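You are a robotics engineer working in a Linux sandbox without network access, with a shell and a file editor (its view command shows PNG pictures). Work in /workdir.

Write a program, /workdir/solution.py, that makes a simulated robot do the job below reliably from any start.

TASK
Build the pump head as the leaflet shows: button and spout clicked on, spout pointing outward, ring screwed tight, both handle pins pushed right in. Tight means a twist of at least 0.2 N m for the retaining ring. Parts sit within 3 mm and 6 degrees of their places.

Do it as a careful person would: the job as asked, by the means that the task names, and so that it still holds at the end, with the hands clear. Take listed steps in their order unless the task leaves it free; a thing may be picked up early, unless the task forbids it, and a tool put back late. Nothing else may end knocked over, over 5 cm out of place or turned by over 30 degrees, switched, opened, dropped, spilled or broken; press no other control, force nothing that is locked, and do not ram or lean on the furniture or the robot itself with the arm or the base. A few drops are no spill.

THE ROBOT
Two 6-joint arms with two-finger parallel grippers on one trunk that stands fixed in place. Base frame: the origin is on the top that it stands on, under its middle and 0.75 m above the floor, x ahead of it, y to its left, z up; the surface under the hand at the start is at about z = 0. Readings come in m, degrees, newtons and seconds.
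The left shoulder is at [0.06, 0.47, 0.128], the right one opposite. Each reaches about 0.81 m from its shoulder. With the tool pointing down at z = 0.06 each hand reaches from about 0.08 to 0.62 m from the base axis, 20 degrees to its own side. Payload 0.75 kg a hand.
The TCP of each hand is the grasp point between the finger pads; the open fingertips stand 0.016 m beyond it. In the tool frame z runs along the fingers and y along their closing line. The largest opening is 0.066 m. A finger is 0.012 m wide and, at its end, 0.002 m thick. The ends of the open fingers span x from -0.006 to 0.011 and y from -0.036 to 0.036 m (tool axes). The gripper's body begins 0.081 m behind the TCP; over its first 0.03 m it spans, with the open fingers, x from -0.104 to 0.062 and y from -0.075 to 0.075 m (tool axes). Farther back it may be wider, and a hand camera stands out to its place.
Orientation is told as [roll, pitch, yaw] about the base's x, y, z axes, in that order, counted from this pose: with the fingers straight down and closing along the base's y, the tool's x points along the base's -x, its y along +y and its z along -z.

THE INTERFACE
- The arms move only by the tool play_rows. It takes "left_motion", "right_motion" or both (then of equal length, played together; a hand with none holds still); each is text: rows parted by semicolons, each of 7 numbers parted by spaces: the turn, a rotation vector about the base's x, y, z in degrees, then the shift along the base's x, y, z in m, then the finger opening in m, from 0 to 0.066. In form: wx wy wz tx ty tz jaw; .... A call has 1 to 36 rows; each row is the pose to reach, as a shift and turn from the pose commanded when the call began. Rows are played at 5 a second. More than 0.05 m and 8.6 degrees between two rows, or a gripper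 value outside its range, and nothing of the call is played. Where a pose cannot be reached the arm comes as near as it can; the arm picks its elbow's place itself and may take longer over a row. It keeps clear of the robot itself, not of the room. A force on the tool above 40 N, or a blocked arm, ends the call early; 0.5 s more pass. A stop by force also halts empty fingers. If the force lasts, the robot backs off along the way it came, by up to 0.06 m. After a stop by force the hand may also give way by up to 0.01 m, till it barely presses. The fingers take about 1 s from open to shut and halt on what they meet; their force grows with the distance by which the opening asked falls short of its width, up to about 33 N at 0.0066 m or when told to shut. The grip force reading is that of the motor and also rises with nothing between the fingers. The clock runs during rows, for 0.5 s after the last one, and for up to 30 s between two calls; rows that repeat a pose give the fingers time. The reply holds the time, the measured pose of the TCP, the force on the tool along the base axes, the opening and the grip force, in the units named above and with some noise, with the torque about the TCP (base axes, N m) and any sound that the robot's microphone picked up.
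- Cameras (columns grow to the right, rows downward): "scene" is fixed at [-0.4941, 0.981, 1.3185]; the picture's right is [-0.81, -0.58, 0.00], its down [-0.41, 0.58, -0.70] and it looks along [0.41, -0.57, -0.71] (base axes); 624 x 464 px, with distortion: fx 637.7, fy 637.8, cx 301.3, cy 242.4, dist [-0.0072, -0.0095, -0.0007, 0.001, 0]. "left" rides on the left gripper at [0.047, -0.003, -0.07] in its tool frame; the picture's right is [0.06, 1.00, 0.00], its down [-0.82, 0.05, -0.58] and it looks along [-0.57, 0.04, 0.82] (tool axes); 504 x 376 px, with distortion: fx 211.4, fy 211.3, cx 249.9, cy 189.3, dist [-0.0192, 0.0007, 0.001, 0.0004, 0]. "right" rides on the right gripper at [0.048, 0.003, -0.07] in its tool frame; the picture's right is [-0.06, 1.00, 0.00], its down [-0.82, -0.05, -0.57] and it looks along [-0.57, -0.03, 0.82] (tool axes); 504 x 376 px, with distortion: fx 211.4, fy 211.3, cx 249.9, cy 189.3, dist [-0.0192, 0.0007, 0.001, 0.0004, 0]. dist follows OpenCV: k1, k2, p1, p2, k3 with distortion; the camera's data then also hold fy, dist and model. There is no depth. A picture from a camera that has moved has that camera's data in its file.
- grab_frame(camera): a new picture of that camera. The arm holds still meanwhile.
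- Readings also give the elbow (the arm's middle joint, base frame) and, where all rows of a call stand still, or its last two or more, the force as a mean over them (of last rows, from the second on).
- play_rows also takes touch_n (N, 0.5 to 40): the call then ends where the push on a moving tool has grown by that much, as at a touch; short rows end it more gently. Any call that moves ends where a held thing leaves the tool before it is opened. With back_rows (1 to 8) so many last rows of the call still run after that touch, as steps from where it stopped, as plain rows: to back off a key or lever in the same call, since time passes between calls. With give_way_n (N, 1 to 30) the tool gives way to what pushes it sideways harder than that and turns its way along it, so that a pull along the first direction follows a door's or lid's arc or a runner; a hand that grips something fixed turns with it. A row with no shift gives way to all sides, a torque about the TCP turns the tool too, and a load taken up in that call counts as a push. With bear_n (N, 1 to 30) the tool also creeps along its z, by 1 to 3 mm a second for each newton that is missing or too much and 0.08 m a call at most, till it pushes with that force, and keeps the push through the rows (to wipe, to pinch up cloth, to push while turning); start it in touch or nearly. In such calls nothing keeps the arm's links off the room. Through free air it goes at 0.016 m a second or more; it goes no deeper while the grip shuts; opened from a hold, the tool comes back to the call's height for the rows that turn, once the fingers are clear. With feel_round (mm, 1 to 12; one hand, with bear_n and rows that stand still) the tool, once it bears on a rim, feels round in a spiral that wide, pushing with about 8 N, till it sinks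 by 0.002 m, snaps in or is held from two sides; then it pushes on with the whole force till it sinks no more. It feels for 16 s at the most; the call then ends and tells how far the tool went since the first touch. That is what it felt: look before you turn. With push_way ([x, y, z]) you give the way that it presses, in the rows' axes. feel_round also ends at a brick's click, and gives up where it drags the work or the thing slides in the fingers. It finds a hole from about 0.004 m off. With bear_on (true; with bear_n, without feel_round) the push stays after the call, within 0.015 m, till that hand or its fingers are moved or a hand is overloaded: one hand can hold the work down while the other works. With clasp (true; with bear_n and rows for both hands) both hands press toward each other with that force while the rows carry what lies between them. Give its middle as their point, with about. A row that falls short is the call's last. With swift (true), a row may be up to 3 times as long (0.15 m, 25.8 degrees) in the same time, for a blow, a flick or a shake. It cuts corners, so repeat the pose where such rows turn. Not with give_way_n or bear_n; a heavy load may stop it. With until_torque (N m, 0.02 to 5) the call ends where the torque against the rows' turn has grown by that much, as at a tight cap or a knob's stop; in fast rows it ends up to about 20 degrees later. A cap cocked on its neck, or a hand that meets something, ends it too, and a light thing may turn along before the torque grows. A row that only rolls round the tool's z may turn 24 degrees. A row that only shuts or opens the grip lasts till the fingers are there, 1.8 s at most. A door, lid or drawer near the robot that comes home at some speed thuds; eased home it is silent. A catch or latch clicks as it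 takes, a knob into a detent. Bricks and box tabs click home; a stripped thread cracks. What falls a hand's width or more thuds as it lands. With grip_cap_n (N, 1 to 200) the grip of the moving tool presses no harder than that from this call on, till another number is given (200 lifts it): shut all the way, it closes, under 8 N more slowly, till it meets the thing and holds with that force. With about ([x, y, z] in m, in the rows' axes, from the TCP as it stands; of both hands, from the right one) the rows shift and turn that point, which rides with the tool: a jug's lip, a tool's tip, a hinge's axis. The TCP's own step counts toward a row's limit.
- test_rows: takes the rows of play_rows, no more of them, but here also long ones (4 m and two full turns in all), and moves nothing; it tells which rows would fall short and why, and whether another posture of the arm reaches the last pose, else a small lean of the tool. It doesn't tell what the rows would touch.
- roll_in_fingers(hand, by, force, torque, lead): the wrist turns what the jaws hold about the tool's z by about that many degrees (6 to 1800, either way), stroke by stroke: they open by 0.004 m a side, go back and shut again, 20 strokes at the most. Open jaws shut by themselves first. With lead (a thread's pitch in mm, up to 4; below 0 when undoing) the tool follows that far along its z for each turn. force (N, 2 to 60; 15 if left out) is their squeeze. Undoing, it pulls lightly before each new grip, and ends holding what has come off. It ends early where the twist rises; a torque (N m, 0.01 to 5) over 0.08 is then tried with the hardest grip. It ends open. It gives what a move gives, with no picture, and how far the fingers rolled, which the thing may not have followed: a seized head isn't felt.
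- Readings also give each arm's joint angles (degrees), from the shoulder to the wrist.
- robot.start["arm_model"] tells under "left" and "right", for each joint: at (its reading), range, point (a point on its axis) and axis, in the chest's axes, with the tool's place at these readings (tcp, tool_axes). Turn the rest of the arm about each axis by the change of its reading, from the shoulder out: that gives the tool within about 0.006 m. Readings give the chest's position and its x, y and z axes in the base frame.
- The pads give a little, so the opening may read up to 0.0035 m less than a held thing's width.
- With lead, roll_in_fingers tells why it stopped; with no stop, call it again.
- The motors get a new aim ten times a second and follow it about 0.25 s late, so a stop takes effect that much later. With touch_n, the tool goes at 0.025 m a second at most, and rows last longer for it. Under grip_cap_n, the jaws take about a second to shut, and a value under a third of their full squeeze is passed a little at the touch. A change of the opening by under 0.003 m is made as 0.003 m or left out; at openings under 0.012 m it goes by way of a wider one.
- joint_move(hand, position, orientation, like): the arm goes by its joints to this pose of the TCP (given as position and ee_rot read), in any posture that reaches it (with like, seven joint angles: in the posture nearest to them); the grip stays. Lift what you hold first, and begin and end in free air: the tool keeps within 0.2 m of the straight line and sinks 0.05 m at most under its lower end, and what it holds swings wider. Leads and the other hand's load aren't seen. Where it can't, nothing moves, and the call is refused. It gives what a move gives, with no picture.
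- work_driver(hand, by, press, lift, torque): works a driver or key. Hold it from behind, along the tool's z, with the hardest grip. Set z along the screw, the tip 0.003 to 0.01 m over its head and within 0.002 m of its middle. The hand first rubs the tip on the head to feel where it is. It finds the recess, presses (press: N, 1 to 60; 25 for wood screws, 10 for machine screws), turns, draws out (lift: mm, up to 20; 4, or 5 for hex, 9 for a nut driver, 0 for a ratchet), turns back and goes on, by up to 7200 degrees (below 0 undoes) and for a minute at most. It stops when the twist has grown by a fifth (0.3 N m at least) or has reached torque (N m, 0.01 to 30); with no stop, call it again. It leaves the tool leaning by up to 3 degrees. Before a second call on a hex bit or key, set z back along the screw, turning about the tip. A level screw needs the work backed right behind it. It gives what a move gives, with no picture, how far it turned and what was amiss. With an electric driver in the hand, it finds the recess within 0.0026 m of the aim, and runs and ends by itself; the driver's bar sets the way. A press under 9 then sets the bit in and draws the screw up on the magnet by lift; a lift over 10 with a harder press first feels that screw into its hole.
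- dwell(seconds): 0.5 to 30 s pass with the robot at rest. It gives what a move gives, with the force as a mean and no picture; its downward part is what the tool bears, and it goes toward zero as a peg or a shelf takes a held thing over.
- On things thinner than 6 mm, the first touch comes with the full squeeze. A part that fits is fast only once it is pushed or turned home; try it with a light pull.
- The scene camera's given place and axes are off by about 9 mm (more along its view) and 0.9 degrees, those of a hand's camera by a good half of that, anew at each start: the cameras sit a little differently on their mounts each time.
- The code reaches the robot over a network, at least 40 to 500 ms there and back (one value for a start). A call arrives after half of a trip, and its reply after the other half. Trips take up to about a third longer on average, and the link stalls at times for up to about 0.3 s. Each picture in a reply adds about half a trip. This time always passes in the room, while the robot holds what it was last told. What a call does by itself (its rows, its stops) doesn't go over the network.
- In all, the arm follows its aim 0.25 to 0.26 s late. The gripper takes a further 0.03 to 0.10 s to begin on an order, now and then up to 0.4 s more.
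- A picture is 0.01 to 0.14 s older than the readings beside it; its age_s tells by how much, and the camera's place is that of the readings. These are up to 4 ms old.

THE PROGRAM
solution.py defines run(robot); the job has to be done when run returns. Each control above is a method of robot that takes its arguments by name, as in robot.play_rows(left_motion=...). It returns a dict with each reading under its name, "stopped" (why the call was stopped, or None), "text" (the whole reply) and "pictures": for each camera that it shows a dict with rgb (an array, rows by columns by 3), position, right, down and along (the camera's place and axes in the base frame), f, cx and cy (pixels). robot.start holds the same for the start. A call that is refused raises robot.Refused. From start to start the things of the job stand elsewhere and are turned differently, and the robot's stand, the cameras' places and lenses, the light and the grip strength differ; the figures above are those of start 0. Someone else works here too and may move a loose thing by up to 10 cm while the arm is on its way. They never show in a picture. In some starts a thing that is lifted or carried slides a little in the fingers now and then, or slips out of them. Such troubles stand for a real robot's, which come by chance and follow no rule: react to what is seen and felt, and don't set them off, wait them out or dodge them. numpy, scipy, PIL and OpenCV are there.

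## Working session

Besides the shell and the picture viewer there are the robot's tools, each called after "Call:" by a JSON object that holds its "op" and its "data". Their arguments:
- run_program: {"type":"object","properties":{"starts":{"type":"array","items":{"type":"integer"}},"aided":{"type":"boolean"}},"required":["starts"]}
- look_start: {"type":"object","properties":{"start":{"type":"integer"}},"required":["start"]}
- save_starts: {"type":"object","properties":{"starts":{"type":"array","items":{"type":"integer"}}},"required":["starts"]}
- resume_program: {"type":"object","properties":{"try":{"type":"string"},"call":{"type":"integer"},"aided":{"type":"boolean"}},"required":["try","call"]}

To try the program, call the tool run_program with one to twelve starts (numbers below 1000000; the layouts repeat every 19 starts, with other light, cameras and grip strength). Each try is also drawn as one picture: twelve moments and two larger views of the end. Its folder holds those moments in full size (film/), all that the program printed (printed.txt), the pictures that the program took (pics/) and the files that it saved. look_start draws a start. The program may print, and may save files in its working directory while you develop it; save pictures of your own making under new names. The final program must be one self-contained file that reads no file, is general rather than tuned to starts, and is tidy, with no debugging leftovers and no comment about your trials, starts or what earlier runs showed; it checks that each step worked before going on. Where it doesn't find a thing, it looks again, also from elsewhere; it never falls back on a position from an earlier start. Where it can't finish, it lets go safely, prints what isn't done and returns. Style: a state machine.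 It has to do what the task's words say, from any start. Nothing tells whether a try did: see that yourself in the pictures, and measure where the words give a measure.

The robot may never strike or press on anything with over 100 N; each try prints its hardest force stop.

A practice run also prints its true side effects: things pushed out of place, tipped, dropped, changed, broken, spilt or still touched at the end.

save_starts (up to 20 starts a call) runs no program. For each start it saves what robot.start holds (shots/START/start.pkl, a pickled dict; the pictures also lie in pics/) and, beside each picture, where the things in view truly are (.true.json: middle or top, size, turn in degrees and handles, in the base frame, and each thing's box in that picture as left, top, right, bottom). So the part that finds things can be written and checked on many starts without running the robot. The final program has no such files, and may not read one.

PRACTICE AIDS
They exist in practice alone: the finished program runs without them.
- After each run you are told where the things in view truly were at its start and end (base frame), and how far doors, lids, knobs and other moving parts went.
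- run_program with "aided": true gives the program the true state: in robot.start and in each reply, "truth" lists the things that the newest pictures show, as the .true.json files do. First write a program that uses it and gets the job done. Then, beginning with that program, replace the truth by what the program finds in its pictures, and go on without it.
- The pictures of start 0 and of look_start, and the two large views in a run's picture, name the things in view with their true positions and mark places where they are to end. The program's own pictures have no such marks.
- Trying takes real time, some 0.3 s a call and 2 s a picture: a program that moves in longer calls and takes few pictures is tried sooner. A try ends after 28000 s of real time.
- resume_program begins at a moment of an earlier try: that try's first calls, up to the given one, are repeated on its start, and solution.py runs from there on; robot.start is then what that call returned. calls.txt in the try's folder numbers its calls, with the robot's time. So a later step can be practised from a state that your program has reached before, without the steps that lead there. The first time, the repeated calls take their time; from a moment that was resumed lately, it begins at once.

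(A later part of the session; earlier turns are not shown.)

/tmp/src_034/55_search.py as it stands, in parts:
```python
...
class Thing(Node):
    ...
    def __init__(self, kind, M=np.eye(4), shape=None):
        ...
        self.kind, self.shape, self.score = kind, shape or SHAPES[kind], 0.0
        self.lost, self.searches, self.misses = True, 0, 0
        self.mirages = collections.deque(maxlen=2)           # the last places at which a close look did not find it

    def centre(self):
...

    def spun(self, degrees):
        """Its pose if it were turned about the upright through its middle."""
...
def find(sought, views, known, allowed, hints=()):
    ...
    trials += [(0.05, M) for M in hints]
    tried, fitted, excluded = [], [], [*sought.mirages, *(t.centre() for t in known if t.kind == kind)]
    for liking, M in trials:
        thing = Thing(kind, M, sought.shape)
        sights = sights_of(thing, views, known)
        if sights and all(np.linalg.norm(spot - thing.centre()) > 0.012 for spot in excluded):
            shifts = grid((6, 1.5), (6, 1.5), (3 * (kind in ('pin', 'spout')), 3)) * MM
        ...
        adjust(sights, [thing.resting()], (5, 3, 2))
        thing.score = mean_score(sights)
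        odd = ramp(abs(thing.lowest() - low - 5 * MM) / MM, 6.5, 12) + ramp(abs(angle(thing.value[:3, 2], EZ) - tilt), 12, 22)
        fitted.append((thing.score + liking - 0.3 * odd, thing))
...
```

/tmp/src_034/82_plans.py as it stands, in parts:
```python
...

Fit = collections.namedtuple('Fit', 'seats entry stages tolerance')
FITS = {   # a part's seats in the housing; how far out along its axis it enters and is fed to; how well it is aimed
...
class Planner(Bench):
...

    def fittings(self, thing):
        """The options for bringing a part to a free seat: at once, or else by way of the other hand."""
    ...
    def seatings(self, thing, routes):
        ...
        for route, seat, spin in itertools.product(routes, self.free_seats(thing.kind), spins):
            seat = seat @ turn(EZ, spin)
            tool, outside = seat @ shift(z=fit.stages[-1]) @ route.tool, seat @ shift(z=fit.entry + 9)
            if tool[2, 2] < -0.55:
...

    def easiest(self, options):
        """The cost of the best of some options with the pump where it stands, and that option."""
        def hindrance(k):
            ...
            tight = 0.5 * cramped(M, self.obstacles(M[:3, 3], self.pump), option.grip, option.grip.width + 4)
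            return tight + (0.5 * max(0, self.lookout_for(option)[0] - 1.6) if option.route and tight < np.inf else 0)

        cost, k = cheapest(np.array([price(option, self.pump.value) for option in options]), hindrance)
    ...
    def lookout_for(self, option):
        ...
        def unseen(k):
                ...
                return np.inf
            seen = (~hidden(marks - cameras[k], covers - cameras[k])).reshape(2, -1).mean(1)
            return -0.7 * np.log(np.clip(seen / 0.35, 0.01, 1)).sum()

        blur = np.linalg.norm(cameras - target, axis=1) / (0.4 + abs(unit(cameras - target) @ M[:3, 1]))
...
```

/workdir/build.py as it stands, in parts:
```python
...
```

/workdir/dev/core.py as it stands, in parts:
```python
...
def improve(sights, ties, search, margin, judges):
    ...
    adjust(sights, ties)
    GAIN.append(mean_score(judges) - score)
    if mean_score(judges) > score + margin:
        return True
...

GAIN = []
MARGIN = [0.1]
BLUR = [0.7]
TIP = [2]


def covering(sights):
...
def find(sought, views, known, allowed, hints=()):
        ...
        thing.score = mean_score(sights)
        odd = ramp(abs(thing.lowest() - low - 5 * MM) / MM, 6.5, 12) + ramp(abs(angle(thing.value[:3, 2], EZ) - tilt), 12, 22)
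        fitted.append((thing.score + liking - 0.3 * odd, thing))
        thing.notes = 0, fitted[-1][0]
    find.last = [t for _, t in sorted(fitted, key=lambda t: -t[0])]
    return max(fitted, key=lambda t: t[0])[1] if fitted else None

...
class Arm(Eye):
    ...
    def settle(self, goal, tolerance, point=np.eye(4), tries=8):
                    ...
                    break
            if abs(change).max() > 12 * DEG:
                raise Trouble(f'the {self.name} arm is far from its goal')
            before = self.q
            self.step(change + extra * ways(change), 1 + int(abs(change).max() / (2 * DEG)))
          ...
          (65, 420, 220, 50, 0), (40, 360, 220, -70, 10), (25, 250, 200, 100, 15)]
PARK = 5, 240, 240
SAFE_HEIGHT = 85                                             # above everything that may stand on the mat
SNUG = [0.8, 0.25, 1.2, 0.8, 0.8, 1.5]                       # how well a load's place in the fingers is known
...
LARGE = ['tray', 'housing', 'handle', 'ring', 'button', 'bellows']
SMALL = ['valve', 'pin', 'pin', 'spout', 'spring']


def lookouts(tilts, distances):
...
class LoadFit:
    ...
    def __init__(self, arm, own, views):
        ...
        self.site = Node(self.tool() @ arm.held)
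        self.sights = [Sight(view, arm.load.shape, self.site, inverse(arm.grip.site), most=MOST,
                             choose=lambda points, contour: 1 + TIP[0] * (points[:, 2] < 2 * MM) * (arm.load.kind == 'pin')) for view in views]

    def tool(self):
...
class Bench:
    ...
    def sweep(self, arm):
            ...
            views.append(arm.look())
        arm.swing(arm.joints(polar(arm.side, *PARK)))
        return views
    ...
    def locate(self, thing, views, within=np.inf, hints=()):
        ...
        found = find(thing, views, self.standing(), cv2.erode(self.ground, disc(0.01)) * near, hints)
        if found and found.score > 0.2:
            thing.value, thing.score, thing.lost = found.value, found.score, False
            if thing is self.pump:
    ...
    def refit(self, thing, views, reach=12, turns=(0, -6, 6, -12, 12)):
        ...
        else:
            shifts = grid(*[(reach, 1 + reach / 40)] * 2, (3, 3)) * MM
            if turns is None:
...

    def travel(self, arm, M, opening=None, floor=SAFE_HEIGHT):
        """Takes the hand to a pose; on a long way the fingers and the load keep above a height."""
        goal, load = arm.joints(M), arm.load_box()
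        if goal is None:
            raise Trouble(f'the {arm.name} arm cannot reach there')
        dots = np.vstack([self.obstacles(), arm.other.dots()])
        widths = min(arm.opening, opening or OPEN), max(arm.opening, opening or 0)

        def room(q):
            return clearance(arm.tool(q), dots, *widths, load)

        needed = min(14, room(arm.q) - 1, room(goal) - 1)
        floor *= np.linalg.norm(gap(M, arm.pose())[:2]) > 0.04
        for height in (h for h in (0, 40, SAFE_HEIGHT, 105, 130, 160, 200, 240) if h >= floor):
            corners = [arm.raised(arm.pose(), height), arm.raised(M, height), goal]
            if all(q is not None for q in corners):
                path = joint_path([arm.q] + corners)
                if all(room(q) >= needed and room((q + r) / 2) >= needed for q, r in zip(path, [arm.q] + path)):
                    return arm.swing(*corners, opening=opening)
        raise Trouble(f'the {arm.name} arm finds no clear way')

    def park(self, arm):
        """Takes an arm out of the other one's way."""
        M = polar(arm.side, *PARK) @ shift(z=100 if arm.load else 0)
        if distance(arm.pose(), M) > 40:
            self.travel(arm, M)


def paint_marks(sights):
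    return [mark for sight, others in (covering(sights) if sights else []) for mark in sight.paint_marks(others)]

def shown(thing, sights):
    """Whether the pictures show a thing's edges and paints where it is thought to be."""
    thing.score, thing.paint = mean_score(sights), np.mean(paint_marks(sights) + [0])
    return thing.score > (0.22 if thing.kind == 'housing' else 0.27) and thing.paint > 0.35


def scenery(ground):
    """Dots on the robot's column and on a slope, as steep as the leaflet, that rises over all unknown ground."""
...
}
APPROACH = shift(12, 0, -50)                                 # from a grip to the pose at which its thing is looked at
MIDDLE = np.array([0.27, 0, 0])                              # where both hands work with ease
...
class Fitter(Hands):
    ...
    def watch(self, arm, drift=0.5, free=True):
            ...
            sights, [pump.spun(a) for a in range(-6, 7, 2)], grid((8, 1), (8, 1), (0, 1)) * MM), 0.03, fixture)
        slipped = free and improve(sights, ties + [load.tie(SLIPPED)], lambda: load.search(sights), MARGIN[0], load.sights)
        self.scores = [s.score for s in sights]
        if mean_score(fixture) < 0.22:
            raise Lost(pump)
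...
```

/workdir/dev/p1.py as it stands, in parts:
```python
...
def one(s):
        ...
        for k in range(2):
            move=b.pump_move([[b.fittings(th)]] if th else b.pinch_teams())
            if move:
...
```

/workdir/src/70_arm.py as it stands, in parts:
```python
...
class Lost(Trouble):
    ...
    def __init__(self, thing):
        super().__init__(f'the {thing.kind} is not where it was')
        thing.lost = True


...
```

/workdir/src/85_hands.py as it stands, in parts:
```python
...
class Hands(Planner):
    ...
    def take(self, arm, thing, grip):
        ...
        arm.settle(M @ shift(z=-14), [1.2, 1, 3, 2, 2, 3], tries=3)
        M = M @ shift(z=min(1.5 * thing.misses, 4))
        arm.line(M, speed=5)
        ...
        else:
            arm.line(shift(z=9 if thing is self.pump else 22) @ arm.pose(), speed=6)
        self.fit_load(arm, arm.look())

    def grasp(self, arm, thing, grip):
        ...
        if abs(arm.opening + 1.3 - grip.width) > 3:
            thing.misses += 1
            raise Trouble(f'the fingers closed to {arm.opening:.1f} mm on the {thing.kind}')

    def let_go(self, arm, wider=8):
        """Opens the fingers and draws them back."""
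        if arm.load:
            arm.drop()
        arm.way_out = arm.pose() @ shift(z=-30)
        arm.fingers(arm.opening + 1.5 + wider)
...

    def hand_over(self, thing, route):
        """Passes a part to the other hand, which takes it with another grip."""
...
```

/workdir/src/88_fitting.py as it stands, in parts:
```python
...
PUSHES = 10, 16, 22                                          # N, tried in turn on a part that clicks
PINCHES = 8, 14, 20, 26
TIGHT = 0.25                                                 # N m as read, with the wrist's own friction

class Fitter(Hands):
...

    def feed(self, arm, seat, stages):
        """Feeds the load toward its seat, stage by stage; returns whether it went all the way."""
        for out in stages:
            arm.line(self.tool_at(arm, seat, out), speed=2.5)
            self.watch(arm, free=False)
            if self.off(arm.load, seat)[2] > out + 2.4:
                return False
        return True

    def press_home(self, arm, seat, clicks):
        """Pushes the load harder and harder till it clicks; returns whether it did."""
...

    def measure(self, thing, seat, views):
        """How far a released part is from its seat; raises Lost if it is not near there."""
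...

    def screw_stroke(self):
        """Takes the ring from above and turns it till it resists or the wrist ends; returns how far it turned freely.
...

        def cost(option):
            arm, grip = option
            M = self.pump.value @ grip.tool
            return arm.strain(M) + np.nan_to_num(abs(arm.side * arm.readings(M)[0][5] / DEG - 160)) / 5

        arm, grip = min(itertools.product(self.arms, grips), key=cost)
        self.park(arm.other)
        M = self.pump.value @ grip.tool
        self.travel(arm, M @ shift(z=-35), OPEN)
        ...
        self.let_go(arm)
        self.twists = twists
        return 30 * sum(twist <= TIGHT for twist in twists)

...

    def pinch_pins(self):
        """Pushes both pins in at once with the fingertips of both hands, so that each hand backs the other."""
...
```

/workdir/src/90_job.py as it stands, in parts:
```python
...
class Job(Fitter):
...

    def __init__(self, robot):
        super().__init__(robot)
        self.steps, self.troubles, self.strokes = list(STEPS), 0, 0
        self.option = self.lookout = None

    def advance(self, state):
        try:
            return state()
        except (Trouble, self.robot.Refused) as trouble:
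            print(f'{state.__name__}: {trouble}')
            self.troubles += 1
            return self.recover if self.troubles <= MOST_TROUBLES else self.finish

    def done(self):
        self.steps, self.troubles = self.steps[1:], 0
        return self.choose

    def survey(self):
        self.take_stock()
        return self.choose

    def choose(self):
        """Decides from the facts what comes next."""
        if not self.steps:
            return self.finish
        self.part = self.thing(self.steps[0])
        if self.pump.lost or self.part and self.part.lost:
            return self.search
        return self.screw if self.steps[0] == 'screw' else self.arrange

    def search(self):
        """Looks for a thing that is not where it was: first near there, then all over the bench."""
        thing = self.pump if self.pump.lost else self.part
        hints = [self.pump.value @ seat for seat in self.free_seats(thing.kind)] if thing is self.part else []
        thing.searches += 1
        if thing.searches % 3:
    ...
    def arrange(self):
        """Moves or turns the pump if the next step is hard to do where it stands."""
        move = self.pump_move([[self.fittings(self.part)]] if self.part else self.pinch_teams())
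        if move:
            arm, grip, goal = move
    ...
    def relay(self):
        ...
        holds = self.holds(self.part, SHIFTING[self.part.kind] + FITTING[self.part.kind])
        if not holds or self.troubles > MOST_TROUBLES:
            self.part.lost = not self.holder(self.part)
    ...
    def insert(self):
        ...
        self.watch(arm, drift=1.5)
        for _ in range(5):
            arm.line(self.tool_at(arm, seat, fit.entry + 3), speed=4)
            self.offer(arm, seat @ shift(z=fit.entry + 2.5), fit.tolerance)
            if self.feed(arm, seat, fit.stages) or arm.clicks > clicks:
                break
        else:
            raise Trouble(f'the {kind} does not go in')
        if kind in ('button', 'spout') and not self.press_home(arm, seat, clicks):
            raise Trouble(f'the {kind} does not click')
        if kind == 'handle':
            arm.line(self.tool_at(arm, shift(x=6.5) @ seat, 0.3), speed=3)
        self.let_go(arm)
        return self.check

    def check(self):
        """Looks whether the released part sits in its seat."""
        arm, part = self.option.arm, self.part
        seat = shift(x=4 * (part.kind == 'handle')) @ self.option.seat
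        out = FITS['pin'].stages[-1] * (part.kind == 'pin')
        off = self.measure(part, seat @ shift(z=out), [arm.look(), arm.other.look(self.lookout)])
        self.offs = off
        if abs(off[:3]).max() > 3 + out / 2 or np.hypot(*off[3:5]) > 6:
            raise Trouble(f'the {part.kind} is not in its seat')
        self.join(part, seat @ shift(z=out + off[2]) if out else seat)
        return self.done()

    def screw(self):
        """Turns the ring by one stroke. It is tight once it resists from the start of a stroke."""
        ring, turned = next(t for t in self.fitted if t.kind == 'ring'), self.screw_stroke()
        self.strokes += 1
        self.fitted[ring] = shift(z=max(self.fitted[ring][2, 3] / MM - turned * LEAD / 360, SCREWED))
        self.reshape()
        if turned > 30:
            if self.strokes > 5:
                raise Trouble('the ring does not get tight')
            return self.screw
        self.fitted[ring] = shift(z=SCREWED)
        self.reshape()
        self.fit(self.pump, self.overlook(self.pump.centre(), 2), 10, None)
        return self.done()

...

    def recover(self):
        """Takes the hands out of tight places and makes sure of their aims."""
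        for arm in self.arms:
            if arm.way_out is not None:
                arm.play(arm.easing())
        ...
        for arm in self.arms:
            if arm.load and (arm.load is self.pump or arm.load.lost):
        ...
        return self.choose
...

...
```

```bash
cd /workdir/dev; cat > /tmp/e1.py <<'EOF'
from ed import *
sub('50_fit.py',("    GAIN.append(mean_score(judges) - score)\n",""),("\nGAIN = []\nMARGIN = [0.1]\nBLUR = [0.7]\nTIP = [2]\n",""))
sub('55_search.py',("""        thing.notes = 0, fitted[-1][0]
    find.last = [t for _, t in sorted(fitted, key=lambda t: -t[0])]
""",""),
("""        odd = ramp(abs(thing.lowest() - low - 5 * MM) / MM, 6.5, 12) + ramp(abs(angle(thing.value[:3, 2], EZ) - tilt), 12, 22)
        fitted.append((thing.score + liking - 0.3 * odd, thing))
""","""        risen, tipped = abs(thing.lowest() - low - 5 * MM) / MM, abs(angle(thing.value[:3, 2], EZ) - tilt)
        fitted.append((thing.score + liking - 0.3 * ramp(risen, 6.5, 12) - 0.3 * ramp(tipped, 12, 22), thing))
"""),
("return max(fitted, key=lambda t: t[0])[1] if fitted else None","return max(fitted, key=first)[1] if fitted else None"))
sub('80_bench.py',
("""        self.sights = [Sight(view, arm.load.shape, self.site, inverse(arm.grip.site), most=MOST,
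                             choose=lambda points, contour: 1 + TIP[0] * (points[:, 2] < 2 * MM) * (arm.load.kind == 'pin')) for view in views]
""","""        self.sights = [Sight(view, arm.load.shape, self.site, inverse(arm.grip.site), choose=self.stress, most=MOST)
                       for view in views]

    def stress(self, points, contour):
        \"\"\"The tip of a pin matters most.\"\"\"
        return 1 + 2 * (points[:, 2] < 2 * MM) * (self.arm.load.kind == 'pin')
"""),("BLUR[0]","0.6"),
("""SMALL = ['valve', 'pin', 'pin', 'spout', 'spring']
""","""SMALL = ['valve', 'pin', 'pin', 'spout', 'spring']
LEAST_SCORES = collections.defaultdict(lambda: 0.37, housing=0.22, tray=0.27, pin=0.3, spout=0.3)
"""),
("if found and found.score > 0.2:","if found and found.score > 0.85 * LEAST_SCORES[thing.kind]:"),
("thing.value, thing.score, thing.lost = found.value, found.score, False","thing.value, thing.lost = found.value, False"),
("shifts = grid(*[(reach, 1 + reach / 40)] * 2, (3, 3)) * MM","shifts = grid(*[(reach, 1 + reach / 40)] * 2, (3 + reach / 8, 3)) * MM"))
cut('80_bench.py',"def shown(thing, sights):","def scenery(",'''def shown(thing, sights):
    """Whether the pictures show a thing's edges and paints where it is thought to be; no clear view may deny it."""
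    score = min([mean_score(sights)] + [1.6 * sight.score for sight in sights if sight.count > 25])
    return score > LEAST_SCORES[thing.kind] and np.mean(paint_marks(sights) + [0]) > 0.35


''')
cut('80_bench.py',"    def travel(self","    def park(",'''    def travel(self, arm, M, opening=None, floor=SAFE_HEIGHT):
        """Takes the hand to a pose by the first way that keeps well clear of all, or else by the clearest."""
        if arm.joints(M) is None:
            raise Trouble(f'the {arm.name} arm cannot reach there')
        dots, load = np.vstack([self.obstacles(), arm.other.dots()]), arm.load_box()
        widths = min(arm.opening, opening or OPEN), max(arm.opening, opening or 0)
        ends = [(N, clearance(N, dots, *widths, load)) for N in (arm.pose(), M)]

        def lack(N):
            wanted = min([14] + [room - 1 + 0.1 * distance(N, end) for end, room in ends])
            return wanted - clearance(N, dots, *widths, load)

        best = 9, None
        for corners in detours(arm, M, floor * (np.linalg.norm(gap(M, arm.pose())[:2]) > 0.04)):
            path = np.array([arm.q] + joint_path([arm.q] + corners))
            best = min(best, (max(lack(arm.tool(q)) for q in [*path, *(path[1:] + path[:-1]) / 2]), corners), key=first)
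            if best[0] <= 0:
                break
        if best[1] is None:
            raise Trouble(f'the {arm.name} arm finds no clear way')
        arm.swing(*best[1], opening=opening)

''')
sub('80_bench.py',("def paint_marks(sights):",'''def detours(arm, M, floor):
    """Ways to a pose that rise to a height or more, as the joint readings at their corners; the plainest first.

    A way may begin by backing off, pass the arm's parking place, and end along the fingers."""
    heights = [height for height in (0, 40, SAFE_HEIGHT, 105, 130, 160, 200, 240) if height >= floor]
    for parks, out, back, height in itertools.product((0, 1), (0, 50), (0, 50), heights):
        start, end = arm.pose() @ shift(z=-out), M @ shift(z=-back)
        corners = [arm.joints(start) if out else arm.q, arm.raised(start, height), *[arm.joints(parking(arm))] * parks,
                   arm.raised(end, height), arm.joints(end), arm.joints(M)]
        if all(q is not None for q in corners):
            yield corners


def parking(arm):
    return polar(arm.side, 5, 240, 240) @ shift(z=100 if arm.load else 0)


def paint_marks(sights):'''),
("PARK = 5, 240, 240\n",""),
("""        M = polar(arm.side, *PARK) @ shift(z=100 if arm.load else 0)
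        if distance(arm.pose(), M) > 40:
            self.travel(arm, M)
""","""        if distance(arm.pose(), parking(arm)) > 40:
            self.travel(arm, parking(arm))
"""),
("arm.joints(polar(arm.side, *PARK))","arm.joints(parking(arm))"))
sub('82_plans.py',("APPROACH = shift(12, 0, -50)                                 #","APPROACH = shift(-18, 0, -50)                                #"))
sub('88_fitting.py',("MARGIN[0]","0.03"),("        self.scores = [s.score for s in sights]\n",""))
sub('70_arm.py',("""            if abs(change).max() > 12 * DEG:
                raise Trouble(f'the {self.name} arm is far from its goal')
""","""            if abs(change).max() > 5 * DEG:
                self.line(goal @ inverse(point), speed=5)
                continue
"""))
EOF
python3 /tmp/e1.py 2>&1 || PYTHONPATH=. python3 /tmp/e1.py; cat exp.py; grep -n "PARK\|MARGIN\|GAIN\|BLUR\|TIP\[\|find.last\|notes" *.py | grep -v "^core.py" | cut -c1-120
```

```text
Traceback (most recent call last):
  File "/tmp/e1.py", line 1, in <module>
    from ed import *
ModuleNotFoundError: No module named 'ed'
"Dev only: checkpoints and reports for experiments."
import sys,time,io,os,glob; from core import *; from spy import *; import core
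GALL={(n,k,i,j):g for n,D in (('F',FITTING),('P',SHIFTING)) for k,fs in D.items() for i,f in enumerate(fs) for j,g in enumerate(f)}; GID={id(g):k for k,g in GALL.items()}
def grip(k):
    if k[0]=='grip': return GALL.get(k[1]) or GALL[k[1][:2]+(0,0)]
    for key,g in GALL.items():
        if key[:2]==k[1] and np.allclose(g.site,k[2],atol=1e-6) and np.allclose(g.held,k[3],atol=1e-6): return g
    g=Grip(k[2],k[4],0); g.held=k[3]; g.tool=g.site@inverse(g.held); return g
class P(pickle.Pickler):
    def persistent_id(s,o): return 'robot' if isinstance(o,Spy) else 'world' if o is WORLD else 'shape' if isinstance(o,Shape) else ('G',GID[id(o)][:2],o.site,o.held,o.width) if id(o) in GID else None
class U(pickle.Unpickler):
    def persistent_load(s,k): return s.robot if k=='robot' else WORLD if k=='world' else None if k=='shape' else grip(k)
    def find_class(s,m,n): return TOP[0] if m=='core' and n in('Fitter','Watch','Hands','Bench','Job') else super().find_class(m,n)
TOP=[[c for c in vars(core).values() if isinstance(c,type) and issubclass(c,Bench)][-1]]
def save(b,tag):
    with open(f'state_{tag}.pkl','wb') as f: P(f).dump((b.robot.n,b))
    open("marks.txt","a").write(f"{tag} {b.robot.n}\n")
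def restore(robot,run,tag):
    u=U(open(f'/workdir/runs/{run}/state_{tag}.pkl','rb')); u.robot=robot; n,b=u.load()
    if robot: robot.n=n
    for t in b.things+list(b.fitted): t.shape=SHAPES[t.kind]
    for o,new in [(t,Thing(t.kind)) for t in b.things+list(b.fitted)]:
        for k,v in vars(new).items():
            if not hasattr(o,k): setattr(o,k,v)
    b.reshape()
    return b
def true(robot,name):
    return [(t['centre'],t['yaw'],t['tilt'],t['foot_top_z']) for t in robot.truth or [] if name in t['name']]
def snap(b,views,name,z=2):
    from lay import draw
    items=[(t.shape,t.value) for t in b.things if not t.lost or t is getattr(b,'part',0) or t is b.pump]
    def hands(v): return [(sh,a.pose()@shift(y=sd*a.opening/2)) for a in b.arms if a.name!=v.eye.name for sd,sh in FINGERS.items()]
    cv2.imwrite(f'{name}.png',np.hstack([draw(v,items+hands(v),z) for v in (views if isinstance(views,(list,tuple)) else [views])]))
def rel(robot,name):
    a=true(robot,name); h=true(robot,'housing')
    return (((np.array(a[0][0][:2])-h[0][0][:2])/MM).round().tolist(), a[0][2], a[0][3]) if a and h else (a,h)
NAME=dict(valve='valve',spring='spring',bellows='bellows',button='pump button',ring='retaining',spout='spout',handle='carrying',pin='pin')
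def sounds(r): return [l for l in r['text'].split('\n') if not l.startswith(('left_','right_','chest','clock','left joints','right joints'))]
def here(): return os.getcwd().split('start')[-1]
d3.py:13:            bad=[x for x in find.last if not good(x.value)]; f=lambda x:'%d/%d'%(100*x.score,100*x.notes[1])
d3.py:14:            out.append(k[:4]+(' ' if good(th.value) else ' XX' if tr else ' ??')+f(find.last[0])+(' '+f(bad[0])
p1.py:6:    for a in b.arms: a.q=a.joints(polar(a.side,*PARK))
w1.py:24:                GAIN.clear(); t0=time.time(); vs=job.watch(arm,[6,1.5,0.5][min(count,2)]); count+=1; e=errors(j
w1.py:25:                out.append((run[-7:],n,job.part.kind,job.off(arm.load,job.option.seat)[2],e,np.array(job.scores
w1.py:31:MARGIN[0]=float(os.environ.get("M",0.1)); BLUR[0]=float(os.environ.get("B",0.7)); TIP[0]=float(os.environ.get("
w5.py:20:MARGIN[0]=0.02
```

```bash
cd /workdir/dev; cat > /tmp/e2.py <<'EOF'
from ed import *
sub('82_plans.py',
("""            seen = (~hidden(marks - cameras[k], covers - cameras[k])).reshape(2, -1).mean(1)
            return -0.7 * np.log(np.clip(seen / 0.35, 0.01, 1)).sum()
""","""            x, y, z = apply(inverse(poses[k] @ watcher.mount.value), marks).T
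            blocks = np.vstack([covers, hand(OPEN).triangles(poses[k])]) - cameras[k]
            seen = (abs(x) < 1.1 * z) & (abs(y) < 0.8 * z) & ~hidden(marks - cameras[k], blocks)
            return -0.7 * np.log(np.clip(seen.reshape(2, -1).mean(1) / 0.35, 0.01, 1)).sum()
"""),
("""            return tight + (0.5 * max(0, self.lookout_for(option)[0] - 1.6) if option.route and tight < np.inf else 0)
""","""            if not option.route or tight == np.inf:
                return tight
            return tight + FITS[self.part.kind].care * max(0, self.lookout_for(option)[0] - 0.7)
"""),
("""    def easiest(self, options):""",'''    def screwings(self):
        """The options for taking the ring from straight above."""
        grips = [Grip(shift(z=62), 59.8, 5, spin, pad=0) for spin in range(0, 360, 5)]
        return [Option(0, arm, grip, grip.tool, grip.tool @ shift(z=-35), None, None)
                for arm in self.arms for grip in grips]

    def easiest(self, options):'''))
cut('82_plans.py',"Fit = collections","APPROACH =",'''# A part's seats in the housing; how far out along its axis it enters and is fed to, and how far out it may be left;
# how well it is aimed; and how much a good view of that is worth.
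Fit = collections.namedtuple('Fit', 'seats entry stages slack tolerance care')
FITS = {
    'valve': Fit([shift(z=14)], 12, [4], 3, [0.6, 0.6, 1, 1.5, 1.5, 30], 0.3),
    'spring': Fit([shift(z=20)], 9, [3], 3, [0.8, 0.8, 1, 1.5, 1.5, 30], 0.3),
    'bellows': Fit([shift(z=20)], 34, [28, 15, 1.5], 3, [0.5, 0.5, 1, 0.7, 0.7, 30], 0.3),
    'button': Fit([shift(z=58)], 8, [2], 3, [0.5, 0.5, 1, 1, 1, 30], 0.3),
    'ring': Fit([shift(z=52)], 10, [0.5], 3, [0.5, 0.5, 1, 0.6, 0.6, 30], 0.3),
    'spout': Fit([shift(64.2, 0, 18.9)], 11, [6], 3, [0.4, 0.4, 1, 1, 1, 1], 1),
    'handle': Fit([shift(-4, 0, 27.7)], 16.5, [13, 5, 0.5], 3, [1, 0.4, 1, 0.6, 0.6, 0.5], 1),
    'pin': Fit([shift(0, side * 30, 35.3) @ turn(EX, -side * 90) for side in (1, -1)],
               24, [20, 13, 7], 16, [0.4, 0.4, 1, 1, 1, 30], 2),
}
''')
EOF
PYTHONPATH=. python3 /tmp/e2.py; sed -i 's/polar(a.side,\*PARK)/parking(a)/; s/move=b.pump_move(\[\[b.fittings(th)\]\] if th else b.pinch_teams())/b.steps=STEPS[STEPS.index(step):]; move=b.pump_move(b.teams())/' p1.py; sed -n 1,25p d3.py | cut -c1-260
```

```text
from lined import *
from multiprocessing import Pool
class Fake:
    def __init__(s,n): s.start=start(n)
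def one(s):
    eyes,V=lined(s); P,T=truths(s); t0=time.time(); out=[f'{s:2d}']
    b=Job(Fake(s))
    for kinds,reaches in ((LARGE,(6,4,3)),(SMALL,(3,2))):
        for th in (t for t in b.things if t.kind in kinds):
            b.locate(th,V); k=th.kind
            tr=[M for n,M in P.items() if n.rstrip('01')==k]; c=SHAPES[k].centre
            good=lambda M:any(np.linalg.norm(apply(M,c)-apply(N,c))<0.014 and ((M[:3,2]@N[:3,2]>0.9 or k in('spring','pin') and M[:3,2]@N[:3,2]<-0.9 and (k!='pin' or s==9)) and (k in ROUND or M[:3,0]@N[:3,0]>0.95)) for N in tr)
            bad=[x for x in find.last if not good(x.value)]; f=lambda x:'%d/%d'%(100*x.score,100*x.notes[1])
            out.append(k[:4]+(' ' if good(th.value) else ' XX' if tr else ' ??')+f(find.last[0])+(' '+f(bad[0]) if bad and bad[0] is not find.last[0] else ''))
            if k=='tray': b.ground=open_ground(V,b.standing())
        bundle(V,b.standing(),reaches)
    b.ground=open_ground(V,b.standing())
    pickle.dump(([(t.kind,t.value) for t in b.things],b.ground),open(f'ba/found{s}.pkl','wb'))
    print('|'.join(out),'%ds'%(time.time()-t0),flush=True)
if __name__=='__main__':
    with Pool(2) as p: p.map(one,list(map(int,sys.argv[1:])) or range(19),1)
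```

```bash
cd /workdir/dev; cat > /tmp/e3.py <<'EOF'
from ed import *
sub('55_search.py',
("    tried, fitted, excluded = [], [], [*sought.mirages, *(t.centre() for t in known if t.kind == kind)]\n",
 "    tried, fitted, twins = [], [], [t.centre() for t in known if t.kind == kind]\n"),
("if sights and all(np.linalg.norm(spot - thing.centre()) > 0.012 for spot in excluded):","if sights and not thing.among(twins):"),
("        thing.score = mean_score(sights)\n","        thing.score = mean_score(sights) - 0.15 * thing.among(sought.mirages)\n"),
("""        self.lost, self.searches, self.misses = True, 0, 0
        self.mirages = collections.deque(maxlen=2)           # the last places at which a close look did not find it
""","""        self.lost, self.clicked, self.searches, self.misses = True, False, 0, 0
        self.mirages = []                                    # the places at which it was sought in vain
"""),
("""    def spun(self""","""    def among(self, places):
        return any(np.linalg.norm(place - self.centre()) < 0.012 for place in places)

    def spun(self"""))
sub('70_arm.py',("""        thing.lost = True
""","""        thing.lost = True
"""))
cut('82_plans.py',"# A part's seats in the housing;","APPROACH =",'''# A part's seats in the housing; how far out along its axis it enters and is fed to; how well it is aimed;
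# what a good view of that is worth; and how far from its seat it may end up.
Fit = collections.namedtuple('Fit', 'seats entry stages tolerance care leeway')
FITS = {
    'valve': Fit([shift(z=14)], 12, [4], [0.6, 0.6, 1, 1.5, 1.5, 30], 0.3, [3, 3, 3]),
    'spring': Fit([shift(z=20)], 9, [3], [0.8, 0.8, 1, 1.5, 1.5, 30], 0.3, [3, 3, 3]),
    'bellows': Fit([shift(z=20)], 34, [28, 15, 1.5], [0.5, 0.5, 1, 0.7, 0.7, 30], 0.3, [3, 3, 3]),
    'button': Fit([shift(z=58)], 8, [2], [0.5, 0.5, 1, 1, 1, 30], 0.3, [4, 4, 4]),
    'ring': Fit([shift(z=52)], 10, [0.5], [0.5, 0.5, 1, 0.6, 0.6, 30], 0.3, [3, 3, 3]),
    'spout': Fit([shift(64.2, 0, 18.9)], 11, [6], [0.4, 0.4, 1, 1, 1, 1], 1, [4, 4, 4]),
    'handle': Fit([shift(z=27.7)], 16.5, [13, 5, 0.5], [1, 0.4, 1, 0.6, 0.6, 0.5], 1, [1.8, 3, 3]),
    'pin': Fit([shift(0, side * 30, 35.3) @ turn(EX, -side * 90) for side in (1, -1)],
               24, [20, 13, 7], [0.4, 0.4, 1, 1, 1, 30], 2, [3, 3, 18]),
}
CLICKING = 'button', 'spout'
HANDLE_GAP = 4                                               # the handle comes down this far short of its stops
''')
sub('82_plans.py',("            seat = seat @ turn(EZ, spin)\n","            seat = shift(-HANDLE_GAP * (thing.kind == 'handle')) @ seat @ turn(EZ, spin)\n"),
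("""    def fittings(self""",'''    def seat_of(self, part):
        """The free seat in which a part sits, by what was last seen and heard of it; else None."""
        for seat in self.free_seats(part.kind) if part.clicked or part.kind not in CLICKING else []:
            M = inverse(self.pump.value @ seat) @ part.value
            turned = angle(M[:3, 2], EZ) if part.kind in ROUND else np.linalg.norm(log_turn(M[:3, :3])) / DEG
            if (abs(M[:3, 3]) / MM < FITS[part.kind].leeway).all() and turned < (10 if part.kind == 'pin' else 6):
                return seat

    def on_pump(self, part):
        return np.linalg.norm((part.centre() - self.pump.value[:3, 3])[:2]) < 0.08 and part.lowest() > 12 * MM

    def fittings(self'''))
sub('85_hands.py',("min(1.5 * thing.misses, 4)","min(1.5 * thing.misses, 3)"),
("""        else:
            arm.line(shift(z=9 if""","""        else:
            if thing.kind == 'pin' and self.on_pump(thing):  # its tip may be in a hole
                arm.line(pose(p=12 * MM * thing.value[:3, 2]) @ arm.pose(), speed=3)
            arm.line(shift(z=9 if"""),
("""            thing.misses += 1
""","""            thing.misses += 1
            if thing.misses % 2 == 0 and not self.holder(thing):
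                thing.mirages.append(thing.centre())
                thing.lost = True
"""),
("""    def hand_over(self""",'''    def unload(self, arm):
        """Frees a hand: its load goes to a free spot, or else onto what is right below it."""
        try:
            self.set_down(arm, self.free_spot(arm))
        except Trouble:
            if not arm.load:
                raise
            dots, others = apply(arm.pose() @ arm.point(), arm.load.shape.dots), self.obstacles()
            below = others[cKDTree(dots[:, :2]).query(others[:, :2])[0] < 0.01, 2].max(initial=0)
            arm.line(pose(p=min(below - dots[:, 2].min(), 0) * EZ) @ arm.pose(), speed=6)
            self.let_go(arm)

    def hand_over(self'''))
sub('88_fitting.py',("PINCHES = 8, 14, 20, 26\n","PINCHES = 8, 12, 16, 22                                      # N; the last only if the others were not enough\n"))
cut('88_fitting.py',"    def feed(self","    def press_home",'''    def feed(self, arm, seat, stages):
        """Feeds the load toward its seat, stage by stage; returns how far it stayed short of the last."""
        for out in stages:
            arm.line(self.tool_at(arm, seat, out), speed=2.5)
            self.watch(arm, free=False)
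            if self.off(arm.load, seat)[2] > out + LAG:
                break
        return self.off(arm.load, seat)[2] - stages[-1]

''')
sub('88_fitting.py',("TIGHT = 0.25 ","LAG = 2.4                                                    # mm; a load that lags more than this has met something\nTIGHT = 0.25 "))
cut('88_fitting.py',"    def measure(self","    def screw_stroke",'''    def measure(self, part, views):
        """Finds a released part in or over the nearest free seat; raises Lost if it is not there."""
        self.fit(self.pump, views, 5 if self.lookout else 15, turns=(0, -3, 3))
        goal = min((self.pump.value @ seat for seat in self.free_seats(part.kind)), key=lambda M: distance(M, part.value))
        sights, half = sights_of(part, views, [self.pump]), min(FITS[part.kind].entry, 24) / 2
        if sights:
            slide(sights, [goal], (grid((1, 1), (1, 1), (half + 1, 1)) + (half - 1) * EZ) * MM @ goal[:3, :3].T)
            adjust(sights, [tie(part, part.value, [1.5, 1.5, 1.5, 3, 3, 3])])
        if not shown(part, sights):
            raise Lost(part)

''')
cut('88_fitting.py',"        grips = [Grip(shift(z=62)","        self.park(arm.other)\n        M = self.pump.value @ grip.tool",'''        def cost(option):
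            arm, M = option.arm, self.pump.value @ option.tool
            return arm.strain(M) + np.nan_to_num(abs(arm.side * arm.readings(M)[0][5] / DEG - 160)) / 5

        _, arm, grip, *_ = min(self.screwings(), key=cost)
''')
sub('88_fitting.py',("        self.twists = twists\n",""))
cut('88_fitting.py',"    def pinch_pins",None,'''    def pin_out(self, seat):
        """How far the pin in a seat stands out of it."""
        return min(distance(M, seat) for thing, M in self.fitted.items() if thing.kind == 'pin')

    def pinch_pins(self, forces):
        """Pushes both pins in at once with the fingertips of both hands, so that each hand backs the other."""
        pokes = min(([self.easiest(role) for role in team] for team in self.pinch_teams()),
                    key=lambda team: sum(map(first, team)))
        if any(poke is None for _, poke in pokes):
            raise Trouble('the pins cannot be reached from both sides')
        (left, right), pokes, touches = self.arms, [poke for _, poke in pokes], []

        def tool(poke, out):
            return self.pump.value @ pose(p=poke.seat[:3, 2] * (self.pin_out(poke.seat) + out) * MM) @ poke.tool

        self.park(right)
        for arm, poke in zip(self.arms, pokes):
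            M = pose(tool(poke, 0)[:3, :3], self.pump.centre()) @ shift(z=-120)
            self.travel(arm, arm.tool(arm.raised(M, 0)), OPEN)
            self.fit(self.pump, [arm.look()], 20 if arm is left else 10, (0, -3, 3))
            self.travel(arm, tool(poke, 20) @ shift(z=-15), 0, floor=0)
            arm.way_out = arm.pose()
            arm.line(tool(poke, 7))
            arm.settle(tool(poke, 3), [1, 1, 1, 3, 3, 3])
            touches.append(tool(poke, -0.5))
        for arm, M in zip(self.arms, touches):
            arm.line(M, speed=2)
        for force in forces:
            aims = [poke.arm.pushing(-force * (self.pump.value @ poke.seat)[:3, 2], poke.grip.site) for poke in pokes]
            left.play(aims[0], others=aims[1])
        left.play(left.easing(), others=right.easing())
        for arm in self.arms:
            arm.leave()
''')
cut('90_job.py',"    def __init__(self, robot):","    def survey(",'''    def __init__(self, robot):
        super().__init__(robot)
        self.steps = list(STEPS)                             # those that are left
        self.troubles, self.tries = collections.Counter(), collections.Counter()      # by the number of steps left
        self.option = self.lookout = None

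    def advance(self, state):
        try:
            return state()
        except (Trouble, self.robot.Refused) as trouble:
            print(f'{state.__name__}: {trouble}')
            return self.recover if self.count(self.troubles) < MOST_TROUBLES else self.finish

    def count(self, counter):
        """Counts one more event for the present step; returns how many there were before."""
        counter[len(self.steps)] += 1
        return counter[len(self.steps)] - 1

    def teams(self):
        """The work for which the pump has to stand well now; with a loose ring on it, it cannot be moved."""
        if not self.part:
            return self.pinch_teams()
        return [[self.fittings(self.part)] + [self.screwings()[::9]] * ('screw' in self.steps)]

    def confirm(self, part, views):
        """Ends a part's step if the views show it in a seat."""
        self.measure(part, views)
        seat = self.seat_of(part)
        if seat is None:
            raise Trouble(f'the {part.kind} is not in its seat')
        self.join(part, seat @ shift(z=max(self.off(part, seat)[2], 0) * (part.kind == 'pin')))
        self.steps.pop(0)

''')
sub('90_job.py',("""            return self.search
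        return self.screw""","""            return self.search
        if self.part and not self.holder(self.part) and self.seat_of(self.part) is not None:
            return self.check
        return self.screw"""),
("""        hints = [self.pump.value @ seat for seat in self.free_seats(thing.kind)] if thing is self.part else []
""","""        hints = [self.pump.value @ seat @ shift(z=out) for seat in self.free_seats(thing.kind)
                 for out in (0, *FITS[thing.kind].stages)] if thing is self.part else []
"""),
("""        move = self.pump_move([[self.fittings(self.part)]] if self.part else self.pinch_teams())
""","""        laden = self.part and not self.holder(self.part) and self.on_pump(self.part)
        move = None if laden else self.pump_move(self.teams())
"""),
("""        self.troubles += 1
        holds =""","""        holds ="""),("if not holds or self.troubles > MOST_TROUBLES:","if not holds or self.count(self.troubles) >= MOST_TROUBLES:"))
cut('90_job.py',"        for _ in range(5):\n            arm.line","    def recover(",'''        for _ in range(5):
            aimed = seat @ spiral(self.count(self.tries))
            arm.line(self.tool_at(arm, aimed, fit.entry + 3), speed=4)
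            self.offer(arm, aimed @ shift(z=fit.entry + 2.5), fit.tolerance)
            if self.feed(arm, aimed, fit.stages) < (9 if kind == 'pin' else LAG) or arm.clicks > clicks:
                break
        else:
            raise Trouble(f'the {kind} does not go in')
        if kind in CLICKING:
            self.part.clicked = self.press_home(arm, aimed, clicks)
            if not self.part.clicked:
                raise Trouble(f'the {kind} does not click')
        if kind == 'handle':
            arm.line(self.tool_at(arm, shift(HANDLE_GAP + 2.5) @ seat, 0.3), speed=3)
        self.let_go(arm)
        return self.check

    def check(self):
        """Looks whether the released part sits in its seat."""
        arm = self.lookout and self.option.arm
        self.confirm(self.part, [arm.look(), arm.other.look(self.lookout)] if arm else self.overlook(self.pump.centre(), 2))
        self.lookout = None
        return self.choose

    def screw(self):
        """Turns the ring by one stroke. It is tight once it resists from the start of a stroke."""
        ring, turned = next(t for t in self.fitted if t.kind == 'ring'), self.screw_stroke()
        height = self.fitted[ring][2, 3] / MM - turned * LEAD / 360 if turned > 30 else SCREWED
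        self.fitted[ring] = shift(z=max(height, SCREWED))
        self.reshape()
        if turned > 30:
            if self.count(self.tries) >= 5:
                raise Trouble('the ring does not get tight')
            return self.screw
        self.fit(self.pump, self.overlook(self.pump.centre(), 2), 10, None)
        self.steps.pop(0)
        return self.choose

    def pinch(self):
        """Pushes the pins home and looks how deep each of them is."""
        self.pinch_pins(PINCHES if self.count(self.tries) else PINCHES[:-1])
        views = self.overlook(self.pump.centre(), 2)
        for pin in [t for t in self.fitted if t.kind == 'pin']:
            self.single_out(pin)
            self.steps.insert(0, 'pin')
            self.confirm(pin, views)
        if max(self.pin_out(seat) for seat in FITS['pin'].seats) > 1.5:
            raise Trouble('a pin still stands out')
        self.steps.pop(0)
        return self.choose

''')
sub('90_job.py',('''their aims."""
''','''their aims."""
        self.lookout = None
'''),("""(arm.load is self.pump or arm.load.lost):
                self.set_down(arm, self.free_spot(arm))""","""(arm.load is not self.part or arm.load.lost):
                self.unload(arm)"""),
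("""                if arm.load:
                    self.set_down(arm, self.free_spot(arm))
""","""                if arm.way_out is not None and not arm.load:
                    self.let_go(arm)
                if arm.load:
                    self.unload(arm)
"""),
("""def run(robot):""",'''def spiral(tries):
    """How far aside a part is aimed: not at all at first, then at places farther and farther round its seat."""
    return shift(*1.3 * np.sqrt(max(tries % 10 - 1, 0)) * turn(EZ, 137.5 * tries)[:2, 0])


def run(robot):'''))
EOF
PYTHONPATH=. python3 /tmp/e3.py; cd ..; python3 build.py
cat > dev/runner.py <<'EOF'
"Dev only: runs the state machine with a checkpoint before each state and a log in log.txt."
from exp import *
import traceback
def tr(robot,name):
    return ' '.join('(%d %d %d y%d t%d)'%(*np.round(np.array(c)/MM),y,t) for c,y,t,_ in true(robot,name))
LAST={}
def instrument(job,log):
    def wrap(name,after):
        f=getattr(Job,name)
        def g(self,*a,**k):
            try: r=f(self,*a,**k)
            except Trouble as e: log('   ',name,'!!',e,after(self,a,None)); raise
            log('   ',name,after(self,a,r)); return r
        setattr(Job,name,g)
    sh,fi,im=core.shown,core.find,core.improve
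    def shown(t,sights):
        LAST['shown']='sc %s paint %.2f'%(np.array([s.score for s in sights if s.weight]),np.mean(paint_marks(sights)+[0])); return sh(t,sights)
    def find(*a):
        r=fi(*a); LAST['find']=r.score if r else -1; return r
    def improve(sights,*a):
        r=im(sights,*a); LAST['scores']=np.array([s.score for s in sights if s.weight]); return r
    core.shown,core.find,core.improve=shown,find,improve
    def pic(b,views,name):
        if PICS[0]: snap(b,views,'p%04d_%s'%(b.robot.n,name),2)
    def fitlog(b,a,r):
        t=a[0]
        if t.lost: snap(b,a[1],'lost%04d_%s'%(b.robot.n,t.kind),2)
        return '%s %s at %s yaw %d true %s'%(t.kind,LAST.pop('shown',''),(t.centre()/MM).round(),heading(t.value[:3,0]),tr(b.robot,NAME.get(t.kind,t.kind)))
    wrap('fit',fitlog)
    def watchlog(b,a,r):
        if r: pic(b,r,'watch')
        return '%d %s sc %s true %s | %s'%(b.robot.n,b.off(a[0].load,b.option.seat).round(1) if a[0].load else '',LAST.get('scores'),tr(b.robot,NAME[b.part.kind]),tr(b.robot,'housing'))
    wrap('watch',watchlog)
    wrap('take',lambda b,a,r:'%s %s w %.1f z %s held %s'%(a[0].name,a[1].kind,a[0].opening,a[0].pose()[:3,2],(gap(a[0].held,a[2].held)/UNITS).round(1) if a[0].load else ''))
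    def mlog(b,a,r):
        t=a[0]; snap(b,a[1],'m%04d_%s'%(b.robot.n,t.kind),2); off=min((b.off(t,s) for s in FITS[t.kind].seats),key=lambda o:np.linalg.norm(o[:3]))
        return '%s off %s %s true %s | %s'%(t.kind,off.round(1),LAST.pop('shown',''),tr(b.robot,NAME[t.kind]),tr(b.robot,'housing'))
    wrap('measure',mlog)
    wrap('locate',lambda b,a,r:'%s lost %s sc %.2f at %s z %s true %s'%(a[0].kind,a[0].lost,LAST['find'],(a[0].centre()/MM).round(),a[0].value[:3,2],tr(b.robot,NAME.get(a[0].kind,a[0].kind))))
    wrap('press_home',lambda b,a,r:'%s F %s'%(r,a[0].force))
    wrap('screw_stroke',lambda b,a,r:'%s'%r)
PICS=[0]
def go(robot,run=None,tag=None,until=None,pics=0,before=None):
    robot=Spy(robot); f=open('log.txt','w'); PICS[0]=pics
    def log(*a): print(*a,file=f,flush=True)
    job=restore(robot,f'{run}_start{here()}',tag) if run else Job(robot); instrument(job,log)
    state=getattr(job,tag.split('_',1)[1]) if run else job.survey
    if before: state=before(job) or state
    real=sys.stdout
    class Tee:
        def write(s,x): real.write(x); f.write(x); f.flush()
        def flush(s): pass
    sys.stdout=Tee()
    try:
        while state:
            name=state.__name__
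            if name!='choose': log('==',robot.n,'t',robot.last.get('clock'),name,job.steps[:1]); save(job,f'{robot.n}_{name}')
            if until and until(job,name): break
            state=job.advance(state)
    except Exception: log(traceback.format_exc()); print(traceback.format_exc()[-400:])
    sys.stdout=real
EOF
cd dev; export OMP_NUM_THREADS=1 OPENBLAS_NUM_THREADS=1; timeout 570 python3 p1.py 2>&1 | cut -c1-330
```

```text
 0|val l 0.7 w1.1|spr r 3.7 w0.9|bel r 2.2 w0.6|but r 2.7 w0.7|rin r 2.5 w1.1|Ml(27,0,-30)|spo r*0,5 4.1 w0.6|Mr(27,0,29)|han r 1.1 w0.8|Mr(27,0,-59)|pin l 1.6 w0.6|Ml(27,0,119)|pin l 1.5 w0.6|Mr(27,0,0)|pinch 4.9 67s
 2|val l 2.0 w1.0|spr l 1.4 w1.0|bel r 1.0 w0.5|but r 1.7 w0.7|rin r 1.7 w1.2|spo r*45,15 5.4 w0.5|han r 1.7 w0.9|Ml(27,2,-59)|pin l 1.7 w0.6|Ml(27,2,119)|pin l 1.3 w0.6|Ml(27,2,0)|pinch 4.9 56s
 1|val l 0.9 w1.0|spr l 1.2 w1.3|bel r 2.0 w0.6|but r 1.8 w0.7|Ml(27,0,0)|rin r 1.4 w1.2|spo r*45,15 5.7 w0.5|Mr(27,0,29)|han r 1.1 w0.8|Mr(27,0,-59)|pin l 1.5 w0.6|Ml(27,0,119)|pin l 1.7 w0.6|Mr(27,0,0)|pinch 4.9 270s
 3|Ml(23,4,-90)|val l 0.8 w0.9|spr l 1.0 w1.3|bel r 0.9 w0.6|RELAYr 1.9 (27,-15)|but r 0.9 w0.8|rin r 2.4 w1.3|spo l 2.0 w1.0|Ml(27,0,29)|han r 1.1 w0.8|Mr(27,0,-59)|pin l 1.8 w0.8|Ml(25,8,119)|pin l 1.6 w0.6|Ml(25,2,0)|pinch 4.9 214s
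 4|val l 0.8 w1.0|spr l 1.0 w1.2|bel r 1.2 w0.7|but r 1.0 w0.8|rin r 1.6 w1.2|spo r*31,26 4.9 w0.6|han r 1.3 w1.0|pin l 1.7 w0.7|Ml(25,2,-59)|pin l 1.6 w0.6|Ml(25,2,180)|pinch 4.9 106s
 5|val l 0.7 w1.0|spr l 1.1 w1.3|RELAYr 1.8 (18,-15)|bel r 0.9 w0.6|but r 1.0 w0.8|rin r 1.6 w1.2|spo r*0,5 4.6 w1.0|Ml(27,0,29)|han r 1.1 w0.8|Mr(27,0,-59)|pin l 1.5 w0.6|Ml(27,0,119)|pin l 1.6 w0.6|Mr(27,0,0)|pinch 4.9 101s
 7|Mr(19,-10,-59)|val r 0.6 w0.9|spr l 2.6 w1.2|bel r 0.9 w0.7|but r 0.8 w0.8|rin r 3.2 w1.3|spo r*0,5 4.1 w1.0|Mr(19,-10,90)|han r 1.0 w1.0|pin r 2.2 w0.6|Mr(19,-10,-120)|pin r 1.3 w0.6|Mr(31,-16,-149)|pinch 5.2 121s
```

```bash
cd /workdir/dev; cat > /tmp/e4.py <<'EOF'
from ed import *
sub('82_plans.py',("FITS[self.part.kind].care * max(0, self.lookout_for(option)[0] - 0.7)","2 * max(0, self.lookout_for(option)[0] - FITS[self.part.kind].view)"),
("tolerance care leeway","tolerance view leeway"),("# what a good view of that is worth;","# the cost of a view that is good enough for that;"),
("30], 0.3, [","30], 1.5, ["),("30], 2, [3, 3, 18]","30], 0.75, [3, 3, 18]"))
EOF
PYTHONPATH=. python3 /tmp/e4.py; (cd ..; python3 build.py); export OMP_NUM_THREADS=1 OPENBLAS_NUM_THREADS=1; cat > /tmp/pp.py <<'EOF'
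import sys; sys.path.insert(0,'/workdir/dev')
from p1 import *
import cProfile,pstats
cProfile.run('one(1)','/tmp/prof'); pstats.Stats('/tmp/prof').sort_stats('cumtime').print_stats(16)
EOF
python3 /tmp/pp.py | cut -c1-260 | grep -v "^$" | head -24
```

```text
 1|val l 0.8 w1.0|spr l 1.0 w1.3|bel r 2.0 w0.6|but r 1.8 w0.7|Ml(27,0,-59)|rin r 1.2 w1.3|spo r*45,15 5.4 w1.0|Ml(27,0,59)|han r 1.0 w0.9|pin l 2.3 w1.0|Mr(27,0,119)|pin l 1.7 w0.6|Mr(27,0,0)|pinch 4.9 28s
Sat Dec 26 17:36:01 2026    /tmp/prof
         2651193 function calls (2638688 primitive calls) in 28.708 seconds
   Ordered by: cumulative time
   List reduced from 295 to 16 due to restriction <16>
   ncalls  tottime  percall  cumtime  percall filename:lineno(function)
        1    0.000    0.000   28.713   28.713 {built-in method builtins.exec}
        1    0.000    0.000   28.713   28.713 <string>:1(<module>)
        1    0.004    0.004   28.712   28.712 /workdir/dev/p1.py:8(one)
       10    0.112    0.011   19.222    1.922 /workdir/dev/core.py:1785(pump_move)
3070/3039    0.031    0.000   17.522    0.006 /workdir/dev/core.py:85(cheapest)
       40    0.018    0.000   16.712    0.418 /workdir/dev/core.py:1810(lookout_for)
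    14117    1.105    0.000   16.712    0.001 /workdir/dev/core.py:1336(clearance)
    10221    0.122    0.000   16.482    0.002 /workdir/dev/core.py:1824(unseen)
       72    0.001    0.000   14.583    0.203 {built-in method builtins.sum}
       42    0.001    0.000   13.811    0.329 /workdir/dev/core.py:1757(easiest)
       42    0.001    0.000   13.277    0.316 /workdir/dev/core.py:1759(hindrance)
    28234    2.964    0.000   13.141    0.000 /workdir/dev/core.py:1328(box_gap)
   120536   10.810    0.000   10.810    0.000 {method 'reduce' of 'numpy.ufunc' objects}
26391/14291    0.036    0.000   10.249    0.001 {built-in method builtins.min}
    28288    0.021    0.000   10.179    0.000 {method 'max' of 'numpy.ndarray' objects}
```

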